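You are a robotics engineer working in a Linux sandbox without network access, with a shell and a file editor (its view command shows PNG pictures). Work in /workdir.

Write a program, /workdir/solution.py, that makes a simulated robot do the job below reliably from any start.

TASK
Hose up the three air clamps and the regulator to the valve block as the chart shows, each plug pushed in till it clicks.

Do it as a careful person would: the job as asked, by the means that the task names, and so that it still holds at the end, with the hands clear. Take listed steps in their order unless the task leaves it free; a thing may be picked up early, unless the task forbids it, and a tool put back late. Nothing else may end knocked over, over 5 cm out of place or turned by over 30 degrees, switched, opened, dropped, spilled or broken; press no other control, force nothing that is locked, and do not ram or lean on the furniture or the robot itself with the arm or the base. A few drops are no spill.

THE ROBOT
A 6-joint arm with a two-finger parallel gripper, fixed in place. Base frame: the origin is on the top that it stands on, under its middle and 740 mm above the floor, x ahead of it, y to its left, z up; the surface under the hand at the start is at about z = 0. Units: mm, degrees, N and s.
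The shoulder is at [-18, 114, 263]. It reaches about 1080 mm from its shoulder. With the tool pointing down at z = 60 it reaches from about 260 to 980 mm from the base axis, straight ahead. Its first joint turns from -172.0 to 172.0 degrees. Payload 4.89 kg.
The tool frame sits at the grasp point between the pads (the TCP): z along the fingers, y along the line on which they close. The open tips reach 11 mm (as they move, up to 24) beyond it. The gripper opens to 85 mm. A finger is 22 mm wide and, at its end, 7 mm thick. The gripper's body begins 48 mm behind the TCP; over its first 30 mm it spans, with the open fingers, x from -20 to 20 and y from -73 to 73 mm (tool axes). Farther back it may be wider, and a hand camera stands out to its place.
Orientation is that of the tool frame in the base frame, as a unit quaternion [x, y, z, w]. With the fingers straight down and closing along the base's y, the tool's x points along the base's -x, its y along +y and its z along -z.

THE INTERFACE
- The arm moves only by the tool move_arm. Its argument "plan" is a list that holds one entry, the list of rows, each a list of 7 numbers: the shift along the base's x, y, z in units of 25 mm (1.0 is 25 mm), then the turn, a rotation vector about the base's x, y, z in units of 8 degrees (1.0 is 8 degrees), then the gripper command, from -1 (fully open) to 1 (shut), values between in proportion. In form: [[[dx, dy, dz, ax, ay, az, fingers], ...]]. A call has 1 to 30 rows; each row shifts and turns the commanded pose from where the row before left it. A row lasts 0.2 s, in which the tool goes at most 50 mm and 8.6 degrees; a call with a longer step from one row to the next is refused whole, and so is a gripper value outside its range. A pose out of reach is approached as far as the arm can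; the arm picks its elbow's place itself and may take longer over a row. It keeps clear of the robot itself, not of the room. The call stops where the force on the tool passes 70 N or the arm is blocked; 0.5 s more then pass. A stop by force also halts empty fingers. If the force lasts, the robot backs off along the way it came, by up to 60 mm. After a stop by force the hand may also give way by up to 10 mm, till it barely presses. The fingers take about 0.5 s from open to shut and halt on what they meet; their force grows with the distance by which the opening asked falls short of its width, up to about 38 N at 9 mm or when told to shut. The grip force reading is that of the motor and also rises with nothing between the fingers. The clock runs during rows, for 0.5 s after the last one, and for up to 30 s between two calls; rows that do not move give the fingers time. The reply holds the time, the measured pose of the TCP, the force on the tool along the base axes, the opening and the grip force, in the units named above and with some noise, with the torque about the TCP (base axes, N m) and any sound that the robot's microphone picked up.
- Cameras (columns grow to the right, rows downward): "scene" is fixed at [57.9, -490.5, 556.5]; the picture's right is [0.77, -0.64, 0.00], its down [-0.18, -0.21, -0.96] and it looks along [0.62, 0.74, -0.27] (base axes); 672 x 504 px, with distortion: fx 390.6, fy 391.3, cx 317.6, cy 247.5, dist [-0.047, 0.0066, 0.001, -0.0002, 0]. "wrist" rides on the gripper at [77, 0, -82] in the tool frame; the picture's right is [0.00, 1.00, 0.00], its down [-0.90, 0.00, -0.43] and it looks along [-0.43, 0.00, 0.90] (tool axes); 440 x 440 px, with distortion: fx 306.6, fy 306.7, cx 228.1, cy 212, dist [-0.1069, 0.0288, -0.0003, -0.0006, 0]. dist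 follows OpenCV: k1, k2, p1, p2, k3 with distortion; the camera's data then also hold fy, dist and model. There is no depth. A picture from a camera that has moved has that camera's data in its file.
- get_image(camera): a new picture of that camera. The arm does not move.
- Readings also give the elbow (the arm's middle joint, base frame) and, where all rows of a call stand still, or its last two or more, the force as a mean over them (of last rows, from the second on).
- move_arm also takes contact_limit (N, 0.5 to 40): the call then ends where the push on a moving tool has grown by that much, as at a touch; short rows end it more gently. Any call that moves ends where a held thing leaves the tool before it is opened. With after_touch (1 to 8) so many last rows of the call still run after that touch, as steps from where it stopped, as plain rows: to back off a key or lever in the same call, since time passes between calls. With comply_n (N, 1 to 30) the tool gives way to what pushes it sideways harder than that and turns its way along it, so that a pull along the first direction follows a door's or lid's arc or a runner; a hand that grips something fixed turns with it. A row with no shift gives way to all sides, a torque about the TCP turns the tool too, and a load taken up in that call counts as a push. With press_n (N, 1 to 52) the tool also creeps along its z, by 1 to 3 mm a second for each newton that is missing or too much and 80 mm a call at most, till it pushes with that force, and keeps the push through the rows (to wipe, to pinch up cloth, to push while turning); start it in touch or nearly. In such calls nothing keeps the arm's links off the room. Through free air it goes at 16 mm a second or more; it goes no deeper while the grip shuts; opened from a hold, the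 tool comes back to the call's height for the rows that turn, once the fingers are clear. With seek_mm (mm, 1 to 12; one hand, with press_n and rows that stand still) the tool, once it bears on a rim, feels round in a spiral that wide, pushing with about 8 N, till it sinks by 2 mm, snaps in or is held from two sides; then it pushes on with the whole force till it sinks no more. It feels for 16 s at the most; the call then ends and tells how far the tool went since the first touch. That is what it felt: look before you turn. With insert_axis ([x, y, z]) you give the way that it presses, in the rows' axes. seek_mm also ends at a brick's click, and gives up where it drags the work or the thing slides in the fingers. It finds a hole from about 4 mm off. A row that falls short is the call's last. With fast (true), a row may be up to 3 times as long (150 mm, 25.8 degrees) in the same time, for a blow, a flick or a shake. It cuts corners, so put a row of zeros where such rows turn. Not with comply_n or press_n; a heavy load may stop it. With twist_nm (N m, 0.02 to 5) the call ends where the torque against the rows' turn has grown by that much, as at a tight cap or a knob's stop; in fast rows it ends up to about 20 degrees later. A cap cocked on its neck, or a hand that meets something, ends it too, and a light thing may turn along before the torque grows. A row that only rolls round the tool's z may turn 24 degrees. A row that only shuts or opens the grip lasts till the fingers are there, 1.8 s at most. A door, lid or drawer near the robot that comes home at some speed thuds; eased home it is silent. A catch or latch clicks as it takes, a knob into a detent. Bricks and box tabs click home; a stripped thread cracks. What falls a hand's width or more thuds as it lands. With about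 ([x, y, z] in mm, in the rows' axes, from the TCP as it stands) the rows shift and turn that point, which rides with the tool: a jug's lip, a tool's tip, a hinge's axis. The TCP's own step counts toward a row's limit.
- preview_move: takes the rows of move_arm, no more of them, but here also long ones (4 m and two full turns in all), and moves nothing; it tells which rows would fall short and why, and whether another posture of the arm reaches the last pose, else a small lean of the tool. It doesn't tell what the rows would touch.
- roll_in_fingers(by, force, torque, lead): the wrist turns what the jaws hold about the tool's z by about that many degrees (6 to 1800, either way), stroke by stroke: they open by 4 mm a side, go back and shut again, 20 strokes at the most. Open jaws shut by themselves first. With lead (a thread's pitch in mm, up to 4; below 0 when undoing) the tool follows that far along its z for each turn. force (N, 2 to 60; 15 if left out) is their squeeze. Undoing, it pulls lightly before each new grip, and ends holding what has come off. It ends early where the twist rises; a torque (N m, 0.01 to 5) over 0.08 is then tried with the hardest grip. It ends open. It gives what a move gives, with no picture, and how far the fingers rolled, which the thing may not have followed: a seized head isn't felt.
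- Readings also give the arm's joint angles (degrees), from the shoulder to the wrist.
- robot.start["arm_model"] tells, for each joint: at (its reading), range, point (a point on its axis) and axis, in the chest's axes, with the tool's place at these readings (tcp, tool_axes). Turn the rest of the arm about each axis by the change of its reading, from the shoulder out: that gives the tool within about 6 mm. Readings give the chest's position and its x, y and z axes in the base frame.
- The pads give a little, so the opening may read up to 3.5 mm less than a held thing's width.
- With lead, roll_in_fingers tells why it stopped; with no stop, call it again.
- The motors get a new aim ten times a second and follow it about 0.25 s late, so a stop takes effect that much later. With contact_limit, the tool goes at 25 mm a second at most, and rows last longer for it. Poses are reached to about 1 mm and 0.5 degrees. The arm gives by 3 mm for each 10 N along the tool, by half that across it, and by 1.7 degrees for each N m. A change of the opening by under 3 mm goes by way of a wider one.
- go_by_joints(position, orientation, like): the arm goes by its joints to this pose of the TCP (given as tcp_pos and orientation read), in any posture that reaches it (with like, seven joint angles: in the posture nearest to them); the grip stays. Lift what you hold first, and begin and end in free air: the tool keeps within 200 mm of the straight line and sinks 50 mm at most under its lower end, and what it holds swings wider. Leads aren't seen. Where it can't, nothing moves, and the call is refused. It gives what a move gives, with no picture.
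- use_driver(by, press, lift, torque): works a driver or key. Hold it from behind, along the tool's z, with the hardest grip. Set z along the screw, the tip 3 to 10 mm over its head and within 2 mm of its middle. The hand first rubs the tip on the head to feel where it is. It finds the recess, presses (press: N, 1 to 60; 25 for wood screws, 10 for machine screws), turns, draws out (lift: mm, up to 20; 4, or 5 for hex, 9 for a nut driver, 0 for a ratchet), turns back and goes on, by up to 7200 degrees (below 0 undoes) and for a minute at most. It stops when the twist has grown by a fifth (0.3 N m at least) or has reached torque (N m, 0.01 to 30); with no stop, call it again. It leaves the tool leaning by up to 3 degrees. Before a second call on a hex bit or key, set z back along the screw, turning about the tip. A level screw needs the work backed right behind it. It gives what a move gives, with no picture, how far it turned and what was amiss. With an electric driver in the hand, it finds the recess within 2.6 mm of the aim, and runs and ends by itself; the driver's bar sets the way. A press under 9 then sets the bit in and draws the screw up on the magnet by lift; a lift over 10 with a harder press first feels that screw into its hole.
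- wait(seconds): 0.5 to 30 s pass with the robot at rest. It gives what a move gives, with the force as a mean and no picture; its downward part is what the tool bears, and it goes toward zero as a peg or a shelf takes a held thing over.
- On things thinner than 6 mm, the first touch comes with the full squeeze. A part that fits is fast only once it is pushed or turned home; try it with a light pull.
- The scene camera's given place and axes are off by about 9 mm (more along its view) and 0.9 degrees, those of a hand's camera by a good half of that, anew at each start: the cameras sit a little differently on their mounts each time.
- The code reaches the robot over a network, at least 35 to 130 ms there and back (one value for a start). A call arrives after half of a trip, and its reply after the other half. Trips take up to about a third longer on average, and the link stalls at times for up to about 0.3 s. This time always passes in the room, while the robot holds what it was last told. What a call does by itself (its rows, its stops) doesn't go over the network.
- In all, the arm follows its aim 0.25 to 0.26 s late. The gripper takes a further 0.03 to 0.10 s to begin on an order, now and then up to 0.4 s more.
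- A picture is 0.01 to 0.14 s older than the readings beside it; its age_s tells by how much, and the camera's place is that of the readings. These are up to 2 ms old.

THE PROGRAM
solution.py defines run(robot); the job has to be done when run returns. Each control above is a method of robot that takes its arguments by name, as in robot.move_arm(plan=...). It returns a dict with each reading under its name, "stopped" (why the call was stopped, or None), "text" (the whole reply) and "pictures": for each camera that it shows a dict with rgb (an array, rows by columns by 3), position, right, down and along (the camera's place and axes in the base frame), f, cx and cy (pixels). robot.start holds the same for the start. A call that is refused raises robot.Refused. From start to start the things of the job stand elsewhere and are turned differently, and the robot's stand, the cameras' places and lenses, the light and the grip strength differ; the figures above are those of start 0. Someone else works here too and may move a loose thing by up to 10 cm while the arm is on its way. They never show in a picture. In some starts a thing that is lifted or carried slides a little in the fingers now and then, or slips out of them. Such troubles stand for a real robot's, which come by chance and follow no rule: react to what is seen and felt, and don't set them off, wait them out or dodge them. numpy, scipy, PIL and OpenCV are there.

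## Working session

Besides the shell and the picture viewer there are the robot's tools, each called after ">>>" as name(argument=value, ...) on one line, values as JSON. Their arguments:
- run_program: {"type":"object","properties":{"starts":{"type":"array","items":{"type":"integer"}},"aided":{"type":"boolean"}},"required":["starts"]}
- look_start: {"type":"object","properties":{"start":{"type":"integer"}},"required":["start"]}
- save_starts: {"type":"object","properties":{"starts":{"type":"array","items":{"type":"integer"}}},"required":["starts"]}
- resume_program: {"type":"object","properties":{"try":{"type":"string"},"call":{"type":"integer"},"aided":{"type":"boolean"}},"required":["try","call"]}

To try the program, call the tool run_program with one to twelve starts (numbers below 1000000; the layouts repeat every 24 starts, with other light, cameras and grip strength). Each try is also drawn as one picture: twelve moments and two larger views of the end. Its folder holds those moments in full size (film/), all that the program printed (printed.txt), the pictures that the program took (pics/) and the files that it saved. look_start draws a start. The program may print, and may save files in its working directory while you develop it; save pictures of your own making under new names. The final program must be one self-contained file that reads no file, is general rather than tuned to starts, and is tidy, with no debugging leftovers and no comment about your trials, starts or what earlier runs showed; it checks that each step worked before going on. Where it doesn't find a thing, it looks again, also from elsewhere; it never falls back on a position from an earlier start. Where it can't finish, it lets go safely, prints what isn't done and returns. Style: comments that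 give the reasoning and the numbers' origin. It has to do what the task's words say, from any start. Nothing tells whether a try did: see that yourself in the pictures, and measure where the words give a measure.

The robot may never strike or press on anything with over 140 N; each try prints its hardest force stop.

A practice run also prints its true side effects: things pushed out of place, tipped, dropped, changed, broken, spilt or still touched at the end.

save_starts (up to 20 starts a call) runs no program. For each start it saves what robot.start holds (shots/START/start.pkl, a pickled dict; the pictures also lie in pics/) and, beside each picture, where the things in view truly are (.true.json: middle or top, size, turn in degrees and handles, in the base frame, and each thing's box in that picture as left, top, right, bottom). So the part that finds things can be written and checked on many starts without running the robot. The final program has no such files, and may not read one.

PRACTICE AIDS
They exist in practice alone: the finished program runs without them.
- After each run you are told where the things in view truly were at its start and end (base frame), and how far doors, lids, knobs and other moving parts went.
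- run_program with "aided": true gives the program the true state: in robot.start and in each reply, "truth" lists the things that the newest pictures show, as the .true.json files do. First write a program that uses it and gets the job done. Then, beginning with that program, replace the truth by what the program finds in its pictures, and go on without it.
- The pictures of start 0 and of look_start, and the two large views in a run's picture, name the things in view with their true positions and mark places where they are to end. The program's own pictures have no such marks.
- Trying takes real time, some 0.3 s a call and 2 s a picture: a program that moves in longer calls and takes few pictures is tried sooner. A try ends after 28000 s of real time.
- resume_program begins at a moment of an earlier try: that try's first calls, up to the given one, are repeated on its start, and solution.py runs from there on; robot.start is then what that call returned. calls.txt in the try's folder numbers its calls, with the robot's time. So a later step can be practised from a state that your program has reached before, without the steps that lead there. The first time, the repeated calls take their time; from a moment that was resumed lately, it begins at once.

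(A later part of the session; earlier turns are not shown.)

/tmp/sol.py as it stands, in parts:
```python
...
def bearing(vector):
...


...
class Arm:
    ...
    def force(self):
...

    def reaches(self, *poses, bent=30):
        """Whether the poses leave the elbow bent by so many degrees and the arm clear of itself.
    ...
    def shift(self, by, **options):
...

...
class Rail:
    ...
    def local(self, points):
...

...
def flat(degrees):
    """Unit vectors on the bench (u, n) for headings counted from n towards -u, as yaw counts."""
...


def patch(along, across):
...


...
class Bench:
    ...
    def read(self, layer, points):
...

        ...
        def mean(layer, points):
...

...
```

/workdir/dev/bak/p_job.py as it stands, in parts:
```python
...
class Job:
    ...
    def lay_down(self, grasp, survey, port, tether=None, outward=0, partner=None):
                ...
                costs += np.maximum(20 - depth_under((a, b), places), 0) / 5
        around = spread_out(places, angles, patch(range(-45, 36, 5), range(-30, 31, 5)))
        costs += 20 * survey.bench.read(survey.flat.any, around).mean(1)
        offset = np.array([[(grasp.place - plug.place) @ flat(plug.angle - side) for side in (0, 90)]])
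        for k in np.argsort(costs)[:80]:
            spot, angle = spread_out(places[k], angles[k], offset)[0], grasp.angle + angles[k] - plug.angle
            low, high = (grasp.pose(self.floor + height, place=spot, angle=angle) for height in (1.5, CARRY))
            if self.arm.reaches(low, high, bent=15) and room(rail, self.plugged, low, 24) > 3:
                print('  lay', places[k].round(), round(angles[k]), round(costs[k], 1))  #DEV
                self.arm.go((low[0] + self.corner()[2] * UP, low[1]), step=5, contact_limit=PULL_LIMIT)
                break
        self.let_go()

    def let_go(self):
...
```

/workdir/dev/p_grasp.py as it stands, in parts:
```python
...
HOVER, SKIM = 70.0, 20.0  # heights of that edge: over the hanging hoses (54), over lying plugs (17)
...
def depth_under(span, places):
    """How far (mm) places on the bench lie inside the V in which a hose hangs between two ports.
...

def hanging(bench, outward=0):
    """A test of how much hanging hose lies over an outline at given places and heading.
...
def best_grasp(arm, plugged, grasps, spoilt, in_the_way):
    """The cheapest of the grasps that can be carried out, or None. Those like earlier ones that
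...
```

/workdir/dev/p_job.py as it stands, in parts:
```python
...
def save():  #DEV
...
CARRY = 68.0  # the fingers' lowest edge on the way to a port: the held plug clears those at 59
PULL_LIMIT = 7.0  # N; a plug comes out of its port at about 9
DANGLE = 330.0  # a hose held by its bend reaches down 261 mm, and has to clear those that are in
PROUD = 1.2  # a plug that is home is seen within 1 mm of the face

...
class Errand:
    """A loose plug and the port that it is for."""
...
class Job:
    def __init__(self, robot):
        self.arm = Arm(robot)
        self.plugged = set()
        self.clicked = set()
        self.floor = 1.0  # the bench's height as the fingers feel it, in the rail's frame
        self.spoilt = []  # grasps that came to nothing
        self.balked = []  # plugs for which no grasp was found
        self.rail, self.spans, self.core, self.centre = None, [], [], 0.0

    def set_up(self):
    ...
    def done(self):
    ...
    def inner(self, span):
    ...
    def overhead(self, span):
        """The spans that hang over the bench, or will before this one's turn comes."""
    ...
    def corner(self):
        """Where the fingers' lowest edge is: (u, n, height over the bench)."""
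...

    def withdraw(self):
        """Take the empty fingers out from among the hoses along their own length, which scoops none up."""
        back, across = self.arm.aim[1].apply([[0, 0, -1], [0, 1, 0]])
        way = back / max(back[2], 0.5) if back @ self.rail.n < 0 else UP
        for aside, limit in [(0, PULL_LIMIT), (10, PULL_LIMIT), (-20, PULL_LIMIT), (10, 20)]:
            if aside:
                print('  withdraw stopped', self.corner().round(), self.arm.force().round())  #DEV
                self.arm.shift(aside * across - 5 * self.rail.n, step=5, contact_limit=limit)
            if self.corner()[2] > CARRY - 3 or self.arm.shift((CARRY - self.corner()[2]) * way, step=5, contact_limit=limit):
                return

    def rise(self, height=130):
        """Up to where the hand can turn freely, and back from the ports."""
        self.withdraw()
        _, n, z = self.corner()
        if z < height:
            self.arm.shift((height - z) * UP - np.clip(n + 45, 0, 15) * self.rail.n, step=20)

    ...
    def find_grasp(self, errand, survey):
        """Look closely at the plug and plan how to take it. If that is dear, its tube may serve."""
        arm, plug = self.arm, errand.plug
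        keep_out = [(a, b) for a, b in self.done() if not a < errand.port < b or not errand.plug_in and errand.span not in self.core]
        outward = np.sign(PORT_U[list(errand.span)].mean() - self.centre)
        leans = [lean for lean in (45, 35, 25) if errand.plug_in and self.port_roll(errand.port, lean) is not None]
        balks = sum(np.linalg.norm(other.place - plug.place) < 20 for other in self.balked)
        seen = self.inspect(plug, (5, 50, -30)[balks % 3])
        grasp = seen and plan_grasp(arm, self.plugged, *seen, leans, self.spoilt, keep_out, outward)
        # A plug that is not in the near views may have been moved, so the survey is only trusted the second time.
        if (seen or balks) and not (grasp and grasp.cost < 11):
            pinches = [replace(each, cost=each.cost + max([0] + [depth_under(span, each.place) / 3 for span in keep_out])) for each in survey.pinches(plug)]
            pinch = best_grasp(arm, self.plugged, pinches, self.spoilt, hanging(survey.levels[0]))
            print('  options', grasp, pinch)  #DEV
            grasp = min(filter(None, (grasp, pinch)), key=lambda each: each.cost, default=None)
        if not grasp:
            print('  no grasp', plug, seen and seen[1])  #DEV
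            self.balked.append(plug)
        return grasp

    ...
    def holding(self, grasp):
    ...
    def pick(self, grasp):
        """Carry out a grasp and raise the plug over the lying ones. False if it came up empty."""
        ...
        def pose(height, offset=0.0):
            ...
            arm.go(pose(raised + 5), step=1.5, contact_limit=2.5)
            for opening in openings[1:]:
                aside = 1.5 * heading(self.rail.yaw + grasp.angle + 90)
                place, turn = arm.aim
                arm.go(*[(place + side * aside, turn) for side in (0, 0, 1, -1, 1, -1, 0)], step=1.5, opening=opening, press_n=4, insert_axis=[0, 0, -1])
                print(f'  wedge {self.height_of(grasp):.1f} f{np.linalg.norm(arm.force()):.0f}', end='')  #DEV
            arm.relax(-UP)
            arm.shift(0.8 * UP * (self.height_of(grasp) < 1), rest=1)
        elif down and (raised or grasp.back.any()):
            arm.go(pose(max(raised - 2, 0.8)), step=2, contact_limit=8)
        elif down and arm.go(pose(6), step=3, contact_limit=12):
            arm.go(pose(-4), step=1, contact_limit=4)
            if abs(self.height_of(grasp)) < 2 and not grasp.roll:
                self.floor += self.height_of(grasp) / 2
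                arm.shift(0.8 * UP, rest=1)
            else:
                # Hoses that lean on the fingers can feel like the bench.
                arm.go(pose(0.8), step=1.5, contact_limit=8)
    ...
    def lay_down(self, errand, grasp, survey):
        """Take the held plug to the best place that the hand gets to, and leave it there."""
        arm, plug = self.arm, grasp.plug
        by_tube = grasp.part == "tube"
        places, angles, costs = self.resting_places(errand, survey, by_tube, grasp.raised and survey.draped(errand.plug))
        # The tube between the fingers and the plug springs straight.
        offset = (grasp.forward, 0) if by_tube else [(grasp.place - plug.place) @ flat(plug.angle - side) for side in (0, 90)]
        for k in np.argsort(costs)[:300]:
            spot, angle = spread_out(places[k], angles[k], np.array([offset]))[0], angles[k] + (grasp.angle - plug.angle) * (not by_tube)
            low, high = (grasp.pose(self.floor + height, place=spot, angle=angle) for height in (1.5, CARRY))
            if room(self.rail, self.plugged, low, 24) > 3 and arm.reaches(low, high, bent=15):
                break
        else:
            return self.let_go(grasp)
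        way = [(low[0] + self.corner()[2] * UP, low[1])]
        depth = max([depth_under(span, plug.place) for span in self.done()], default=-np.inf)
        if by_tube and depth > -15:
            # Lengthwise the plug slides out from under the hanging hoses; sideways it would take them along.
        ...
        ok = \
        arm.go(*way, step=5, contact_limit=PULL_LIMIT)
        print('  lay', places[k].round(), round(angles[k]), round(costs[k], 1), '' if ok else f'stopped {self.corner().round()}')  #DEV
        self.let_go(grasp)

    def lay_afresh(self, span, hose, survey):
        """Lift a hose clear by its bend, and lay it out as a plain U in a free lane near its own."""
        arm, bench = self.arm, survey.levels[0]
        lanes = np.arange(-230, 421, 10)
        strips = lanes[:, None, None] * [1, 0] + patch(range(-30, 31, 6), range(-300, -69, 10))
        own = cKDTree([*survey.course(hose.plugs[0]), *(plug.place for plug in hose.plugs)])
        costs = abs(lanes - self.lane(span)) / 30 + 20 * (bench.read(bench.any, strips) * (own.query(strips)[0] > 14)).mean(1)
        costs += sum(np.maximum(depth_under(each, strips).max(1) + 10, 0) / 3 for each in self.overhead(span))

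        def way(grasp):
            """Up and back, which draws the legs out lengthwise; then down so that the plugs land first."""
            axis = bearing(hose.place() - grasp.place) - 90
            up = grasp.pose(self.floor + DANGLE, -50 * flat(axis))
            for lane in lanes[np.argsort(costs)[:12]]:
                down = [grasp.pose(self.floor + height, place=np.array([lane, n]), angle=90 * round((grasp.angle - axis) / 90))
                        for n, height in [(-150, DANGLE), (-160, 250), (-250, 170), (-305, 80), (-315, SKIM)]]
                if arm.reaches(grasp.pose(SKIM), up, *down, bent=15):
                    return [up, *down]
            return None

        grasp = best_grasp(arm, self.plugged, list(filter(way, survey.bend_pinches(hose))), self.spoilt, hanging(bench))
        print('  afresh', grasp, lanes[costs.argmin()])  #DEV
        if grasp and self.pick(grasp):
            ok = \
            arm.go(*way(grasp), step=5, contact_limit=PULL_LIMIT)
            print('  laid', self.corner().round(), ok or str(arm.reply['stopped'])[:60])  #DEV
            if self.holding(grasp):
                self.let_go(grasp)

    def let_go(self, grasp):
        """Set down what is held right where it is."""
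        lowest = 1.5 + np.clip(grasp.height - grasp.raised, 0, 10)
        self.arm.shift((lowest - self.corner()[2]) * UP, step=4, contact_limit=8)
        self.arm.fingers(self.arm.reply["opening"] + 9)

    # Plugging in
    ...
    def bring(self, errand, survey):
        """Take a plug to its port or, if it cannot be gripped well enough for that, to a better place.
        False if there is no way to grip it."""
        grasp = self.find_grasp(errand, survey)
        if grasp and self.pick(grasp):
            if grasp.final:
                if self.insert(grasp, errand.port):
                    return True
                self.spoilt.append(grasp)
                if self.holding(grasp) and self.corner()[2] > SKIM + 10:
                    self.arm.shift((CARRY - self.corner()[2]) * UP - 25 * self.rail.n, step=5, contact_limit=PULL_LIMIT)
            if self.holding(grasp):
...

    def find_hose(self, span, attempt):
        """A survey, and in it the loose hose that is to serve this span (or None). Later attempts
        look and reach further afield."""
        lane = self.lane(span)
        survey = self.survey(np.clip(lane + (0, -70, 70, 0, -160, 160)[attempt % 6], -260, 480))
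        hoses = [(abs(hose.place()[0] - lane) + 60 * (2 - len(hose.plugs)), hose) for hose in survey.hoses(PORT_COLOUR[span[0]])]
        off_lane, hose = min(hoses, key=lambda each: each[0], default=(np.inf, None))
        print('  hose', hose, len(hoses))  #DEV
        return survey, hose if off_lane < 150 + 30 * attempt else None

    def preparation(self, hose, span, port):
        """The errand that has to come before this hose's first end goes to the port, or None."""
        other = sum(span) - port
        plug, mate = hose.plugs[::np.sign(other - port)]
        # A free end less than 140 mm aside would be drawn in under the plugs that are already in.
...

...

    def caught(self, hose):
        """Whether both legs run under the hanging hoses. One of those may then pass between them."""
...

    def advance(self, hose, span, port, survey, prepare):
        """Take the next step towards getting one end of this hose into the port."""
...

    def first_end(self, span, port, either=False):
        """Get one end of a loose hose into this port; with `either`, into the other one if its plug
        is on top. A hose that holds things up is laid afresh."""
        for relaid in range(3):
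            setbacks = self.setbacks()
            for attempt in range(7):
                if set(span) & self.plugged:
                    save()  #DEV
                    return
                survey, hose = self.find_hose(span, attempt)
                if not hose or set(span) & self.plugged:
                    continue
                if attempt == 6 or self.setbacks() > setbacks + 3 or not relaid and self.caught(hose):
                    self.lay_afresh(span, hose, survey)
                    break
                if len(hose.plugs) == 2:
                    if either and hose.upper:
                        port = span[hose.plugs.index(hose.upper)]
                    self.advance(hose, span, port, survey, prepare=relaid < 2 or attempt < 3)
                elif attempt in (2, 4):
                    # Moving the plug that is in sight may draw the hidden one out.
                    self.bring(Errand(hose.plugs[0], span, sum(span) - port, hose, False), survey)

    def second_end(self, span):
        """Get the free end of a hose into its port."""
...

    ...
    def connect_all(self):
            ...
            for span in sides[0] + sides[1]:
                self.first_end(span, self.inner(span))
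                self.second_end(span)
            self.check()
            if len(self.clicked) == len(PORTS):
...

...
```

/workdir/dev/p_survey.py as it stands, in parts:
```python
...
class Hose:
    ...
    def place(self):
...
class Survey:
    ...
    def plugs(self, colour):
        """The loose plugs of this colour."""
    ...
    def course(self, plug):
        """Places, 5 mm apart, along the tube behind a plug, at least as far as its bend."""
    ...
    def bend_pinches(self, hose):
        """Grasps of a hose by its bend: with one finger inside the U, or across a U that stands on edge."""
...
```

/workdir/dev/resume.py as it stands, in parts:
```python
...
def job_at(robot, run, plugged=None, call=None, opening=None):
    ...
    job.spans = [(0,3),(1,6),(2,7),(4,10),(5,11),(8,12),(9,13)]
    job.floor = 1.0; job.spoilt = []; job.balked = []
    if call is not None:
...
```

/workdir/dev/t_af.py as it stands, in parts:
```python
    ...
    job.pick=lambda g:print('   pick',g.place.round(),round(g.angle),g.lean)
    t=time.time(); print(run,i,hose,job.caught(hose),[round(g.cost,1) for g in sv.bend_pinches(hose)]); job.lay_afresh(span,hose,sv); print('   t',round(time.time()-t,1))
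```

View /workdir/dev/m1.png

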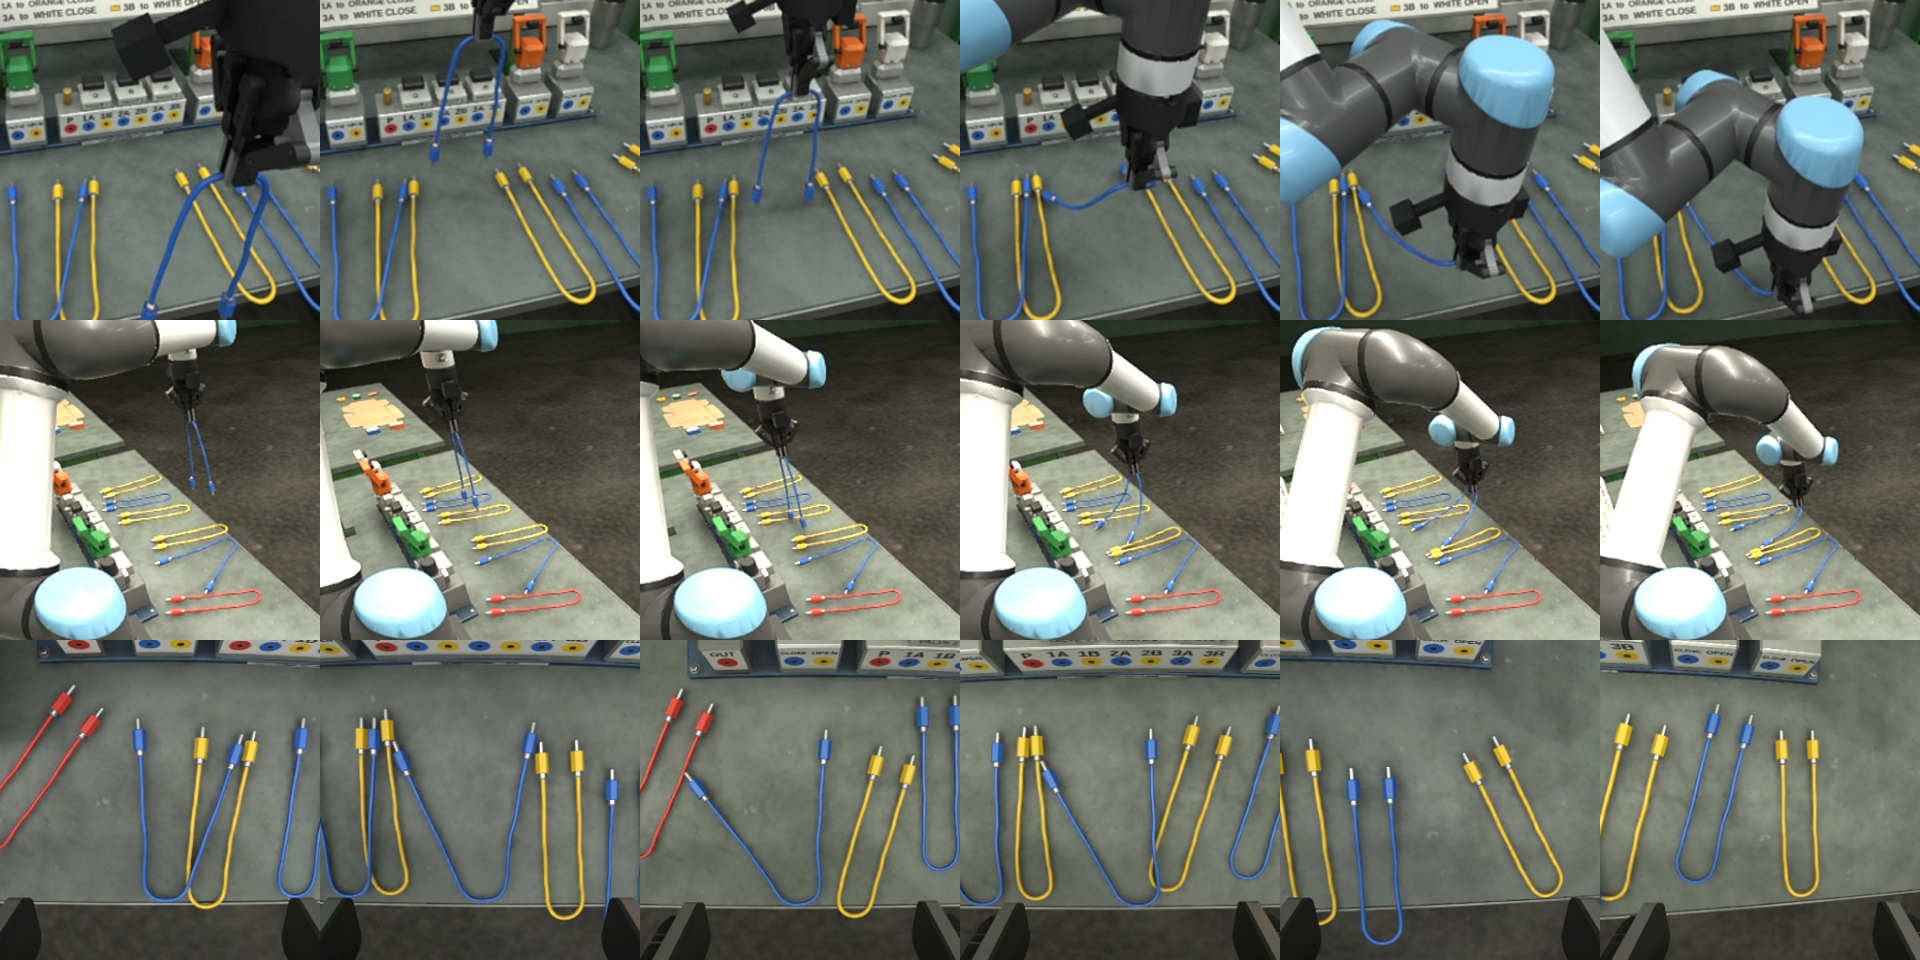

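```bash
cd /workdir/dev; python3 - <<'E'
s=open('p_job.py').read()

old=s[s.index("    def withdraw(self):"):s.index("    def rise(self")]
new='''    def slacken(self):
        """After a stop, follow the pull on the hand a little way; without one, draw back from the rail."""
        pull = self.arm.force() * [1, 1, 0] - 2 * self.rail.n
        print('  stopped', self.corner().round(), self.rail.local(self.rail.origin + self.arm.force()).round())  #DEV
        self.arm.shift(10 * pull / np.linalg.norm(pull), step=5, contact_limit=PULL_LIMIT)
        return pull

    def withdraw(self):
        """Take the empty fingers out from among the hoses along their own length, which scoops none up.
        If a hose holds them from behind, they go on straight up."""
        back = self.arm.aim[1].apply([0, 0, -1])
        way = back / max(back[2], 0.5) if back @ self.rail.n < 0 else UP
        for limit in (4, 4, 4, PULL_LIMIT, 20):
            if self.corner()[2] > CARRY - 3 or self.arm.shift((CARRY - self.corner()[2]) * way, step=5, contact_limit=limit):
                return
            if self.slacken() @ way < 0:
                way = UP

'''
s=s.replace(old,new)

s=s.replace('''        ok = \\
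        arm.go(*way, step=5, contact_limit=PULL_LIMIT)
        print('  lay', places[k].round(), round(angles[k]), round(costs[k], 1), '' if ok else f'stopped {self.corner().round()}')  #DEV
        self.let_go(grasp)
''','''        print('  lay', places[k].round(), round(angles[k]), round(costs[k], 1))  #DEV
        if not arm.go(*way, step=5, contact_limit=5):
            self.slacken()
        self.let_go(grasp)
''')

old=s[s.index("    def lay_afresh(self"):s.index("    def let_go(self")]
new='''    def lay_afresh(self, span, hose, survey):
        """Lift a hose clear by its bend, and lay it out as a plain U in a free lane near its own.
        False if the bend is not to be had."""
        arm, bench = self.arm, survey.levels[0]
        lanes = np.arange(-230, 421, 10)
        strips = lanes[:, None, None] * [1, 0] + patch(range(-42, 43, 6), range(-300, -99, 10))
        own = cKDTree([*survey.course(hose.plugs[0]), *(plug.place for plug in hose.plugs)])
        costs = abs(lanes - self.lane(span)) / 30 + 20 * (bench.read(bench.any, strips) * (own.query(strips)[0] > 14)).mean(1)
        costs += sum(np.maximum(depth_under(each, strips).max(1) + 15, 0) / 3 for each in self.overhead(span))

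        def way(grasp):
            """Up and back, which draws the legs out lengthwise. Then down in an arc round the plugs'
            tips; on any steeper way the legs would buckle apart."""
            axis = bearing(hose.place() - grasp.place) - 90
            up, turn = grasp.pose(self.floor + DANGLE, -40 * flat(axis)), 90 * round((grasp.angle - axis) / 90)
            for lane, slant in product(lanes[np.argsort(costs)[:12]], (0, -20)):
                down = [grasp.pose(self.floor + height, place=(lane, -100) - back * flat(slant), angle=turn + slant)
                        for back, height in [(0, DANGLE), (0, 265), (85, 240), (160, 190), (205, 110), (220, SKIM)]]
                if arm.reaches(grasp.pose(SKIM), up, *down, bent=15):
                    return [up, *down]
            return None

        grasp = best_grasp(arm, self.plugged, list(filter(way, survey.bend_pinches(hose))), self.spoilt, hanging(bench))
        print('  afresh', grasp, lanes[costs.argmin()])  #DEV
        if not grasp or grasp.cost > 17:
            return False
        if self.pick(grasp):
            if not arm.go(*way(grasp), step=5, contact_limit=5):
                self.slacken()
            print('  laid', self.corner().round())  #DEV
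            if self.holding(grasp):
                self.let_go(grasp)
        return True

''' 
s=s.replace(old,new)

s=s.replace('''        elif down and (raised or grasp.back.any()):
''','''        elif down and grasp.part == "bend":
            arm.go(pose(raised + 0.8), step=2, contact_limit=5)
        elif down and (raised or grasp.back.any()):
''')

s=s.replace('''        grasp = self.find_grasp(errand, survey)
        if grasp and self.pick(grasp):
''','''        grasp = self.find_grasp(errand, survey)
        # Among hanging hoses an awkward grasp does more harm than laying the whole hose afresh.
        awkward = grasp and not grasp.final and grasp.cost > AWKWARD and errand.hose and self.done()
        if awkward and self.lay_afresh(errand.span, errand.hose, survey):
            return True
        if grasp and self.pick(grasp):
''')
s=s.replace("not (grasp and grasp.cost < 11)","not (grasp and grasp.cost < AWKWARD)")
s=s.replace("PROUD = 1.2","AWKWARD = 11  # a grasp's cost; a free plug's is 0, that of one wedged between two others about this\nPROUD = 1.2")

old=s[s.index("    def find_hose(self"):s.index("    def preparation(self")]
new='''    def find_hose(self, span, attempt):
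        """A survey, and in it the loose hose that is to serve this span (or None). Later attempts
        look from other sides and reach further afield."""
        lane, aside = self.lane(span), (0, -60, 60, 0, -160, 160, 0, -60, 60, 0, -350, 350)[attempt % 12]
        survey = self.survey(np.clip(self.last_seen.pop(span, lane + aside), -260, 480))
        hoses = [(abs(hose.place()[0] - lane) + 60 * (2 - len(hose.plugs)), hose) for hose in survey.hoses(PORT_COLOUR[span[0]])]
        off_lane, hose = min(hoses, key=lambda each: each[0], default=(np.inf, None))
        print('  hose', hose, len(hoses))  #DEV
        if off_lane > 150 + 30 * attempt:
            return survey, None
        self.last_seen[span] = survey.course(hose.plugs[0])[:, 0].mean() + 40 * (-1) ** attempt
        return survey, hose

'''
s=s.replace(old,new)
s=s.replace('''        self.balked = []  # plugs for which no grasp was found
''','''        self.balked = []  # plugs for which no grasp was found
        self.last_seen = {}  # where to look next for each span's hose
''')

old=s[s.index("    def first_end(self"):s.index("    def second_end(self")]
new='''    def first_end(self, span, port, either=False):
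        """Get one end of a loose hose into this port; with `either`, into the other one if its plug
        is on top. A hose that holds things up is laid afresh."""
        setbacks = self.setbacks()
        for attempt in range(18):
            if set(span) & self.plugged:
                break
            survey, hose = self.find_hose(span, attempt)
            if not hose or set(span) & self.plugged:
                continue
            if attempt in (6, 12) or self.setbacks() > setbacks + 3 or self.misplaced(hose, span):
                setbacks = self.setbacks()
                if self.lay_afresh(span, hose, survey):
                    continue
            if len(hose.plugs) == 2:
                if either and hose.upper:
                    port = span[hose.plugs.index(hose.upper)]
                self.advance(hose, span, port, survey, prepare=attempt < 15)
            elif attempt % 2:
                # Moving the plug that is in sight may draw the hidden one out.
                self.bring(Errand(hose.plugs[0], span, sum(span) - port, hose, False), survey)
        save()  #DEV

'''
s=s.replace(old,new)
s=s.replace("            elif attempt % 2:\n","            elif attempt > 1 and attempt % 2 == 0:\n")

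old=s[s.index("    def caught(self"):s.index("    def advance(self")]
new='''    def misplaced(self, hose, span):
        """Whether the hose is far from its lane, rests on the hanging hoses, or runs under them with
        both legs. One of those may then pass between the legs."""
        if hose.course is None or not self.done():
            return False
        depths = np.max([depth_under(each, hose.course) for each in self.done()], 0)
        caught = min(leg.max() for leg in np.array_split(depths, 2)) > 10 or max(plug.height for plug in hose.plugs) > 25
        return caught and depths[len(depths) // 2] < -20 or abs(hose.place()[0] - self.lane(span)) > 180

'''
s=s.replace(old,new)
s=s.replace('''                self.first_end(span, self.inner(span))
                self.second_end(span)
''','''                earlier = self.done()
                self.first_end(span, self.inner(span))
                # An earlier hose that has lost an end meanwhile is seen to before more come over it.
                for each in [span] + earlier:
                    self.second_end(each)
''')
open('p_job.py','w').write(s)
s=open('resume.py').read()
s=s.replace("job.balked = []","job.balked = []; job.last_seen = {}")
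open('resume.py','w').write(s)
E
sed -i 's/job.caught(hose)/job.misplaced(hose,span)/' t_af.py; python3 t_af.py 2>&1 | grep -v "^   t\|crossed" | cut -c1-150; echo -n p_job > current.txt; sed -i 's/withdraw stopped/stopped/' brief.py
```

```text
024_start132 15 [b(291,-75,-47|0.97), b(314,-98,-53|0.89)] True [np.float32(5.1), np.float32(5.2), np.float32(5.0), np.float32(5.4), np.float32(1.1), 
  afresh [bend a-220 l0 y-3 r0.0 o32 e[-8.  9.] x[0. 0.] c6.7] 340
   pick [ 132. -228.] -51 0
024_start132 22 [b(358,-72,-62|0.95), b(373,-94,-66|0.92)] False [np.float32(7.5), np.float32(10.0), np.float32(7.5), np.float32(7.2), np.float32(5.6)
  afresh [bend a-213 l0 y3 r0.0 o32 z7 e[  8. -14.] x[0. 0.] c11.4] 340
   pick [ 182. -195.] -59 0
024_start132 55 [y(403,-155,-25|0.97), y(442,-163,-19|0.97)] False [np.float32(1.5), np.float32(2.4), np.float32(1.5), np.float32(3.1), np.float32(12.
  afresh [bend a-211 l25 y-83 r0.0 o26 e[0. 0.] c7.1] 420
   pick [ 352. -363.] -108 25
024_start132 72 [b(-112,-102,-4|0.96), b(-150,-107,27|0.96)]X0 False [np.float32(0.3), np.float32(1.3), np.float32(0.3), np.float32(1.9), np.float32(9
  afresh [bend a-209 l0 y-74 r0.0 o26 e[0. 0.] c4.3] -100
   pick [ -97. -313.] -78 0
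024_start137 48 [y(6,-90,40|0.98), y(124,-48,18,z19|0.82)] False [np.float32(0.3), np.float32(2.7), np.float32(0.3), np.float32(1.1), np.float32(9.9),
  afresh [bend a-225 l0 y74 r0.0 o26 z5 e[ 3. -7.] x[0. 0.] c5.7] 10
   pick [ 156. -258.] 115 0
024_start137 34 [y(430,-238,-124|0.97), y(441,-213,-100|0.95)]X1 False [np.float32(3.3), np.float32(3.8), np.float32(3.2), np.float32(4.9), np.float32
  afresh [bend a-203 l0 y105 r0.0 o26 e[15. -5.] x[0. 0.] c9.1] 420
   pick [ 234. -164.] -20 0
024_start137 76 [r(-256,-72,2|0.98), r(-209,-70,2|0.98)] False [np.float32(0.1), np.float32(1.1), np.float32(0.1), np.float32(1.1), np.float32(10.9), 
  afresh [bend a-216 l0 y90 r0.0 o26 e[0. 0.] c4.1] -190
   pick [-212. -287.] 93 0
024_start137 6 [b(112,-59,0|0.98), b(158,-59,0|0.98)] False [np.float32(0.3), np.float32(1.3), np.float32(0.3), np.float32(1.3), np.float32(9.7), np.f
  afresh [bend a-215 l0 y90 r0.0 o26 e[0. 0.] c4.3] 120
   pick [ 145. -274.] 90 0
```

```bash
cd /workdir/dev; python3 - <<'E'
s=open('p_job.py').read()
s=s.replace("self.last_seen.pop(span, lane + aside)","self.last_seen.pop(span, lane) + aside")
s=s.replace(".mean() + 40 * (-1) ** attempt",".mean()")
s=s.replace('''        if self.pick(grasp):
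            if not arm.go(*way(grasp)''','''        if self.pick(grasp):
            self.last_seen.pop(span, None)
            if not arm.go(*way(grasp)''')
open('p_job.py','w').write(s)
E
python3 -c "import p_job"
```

```text
(no output)
```

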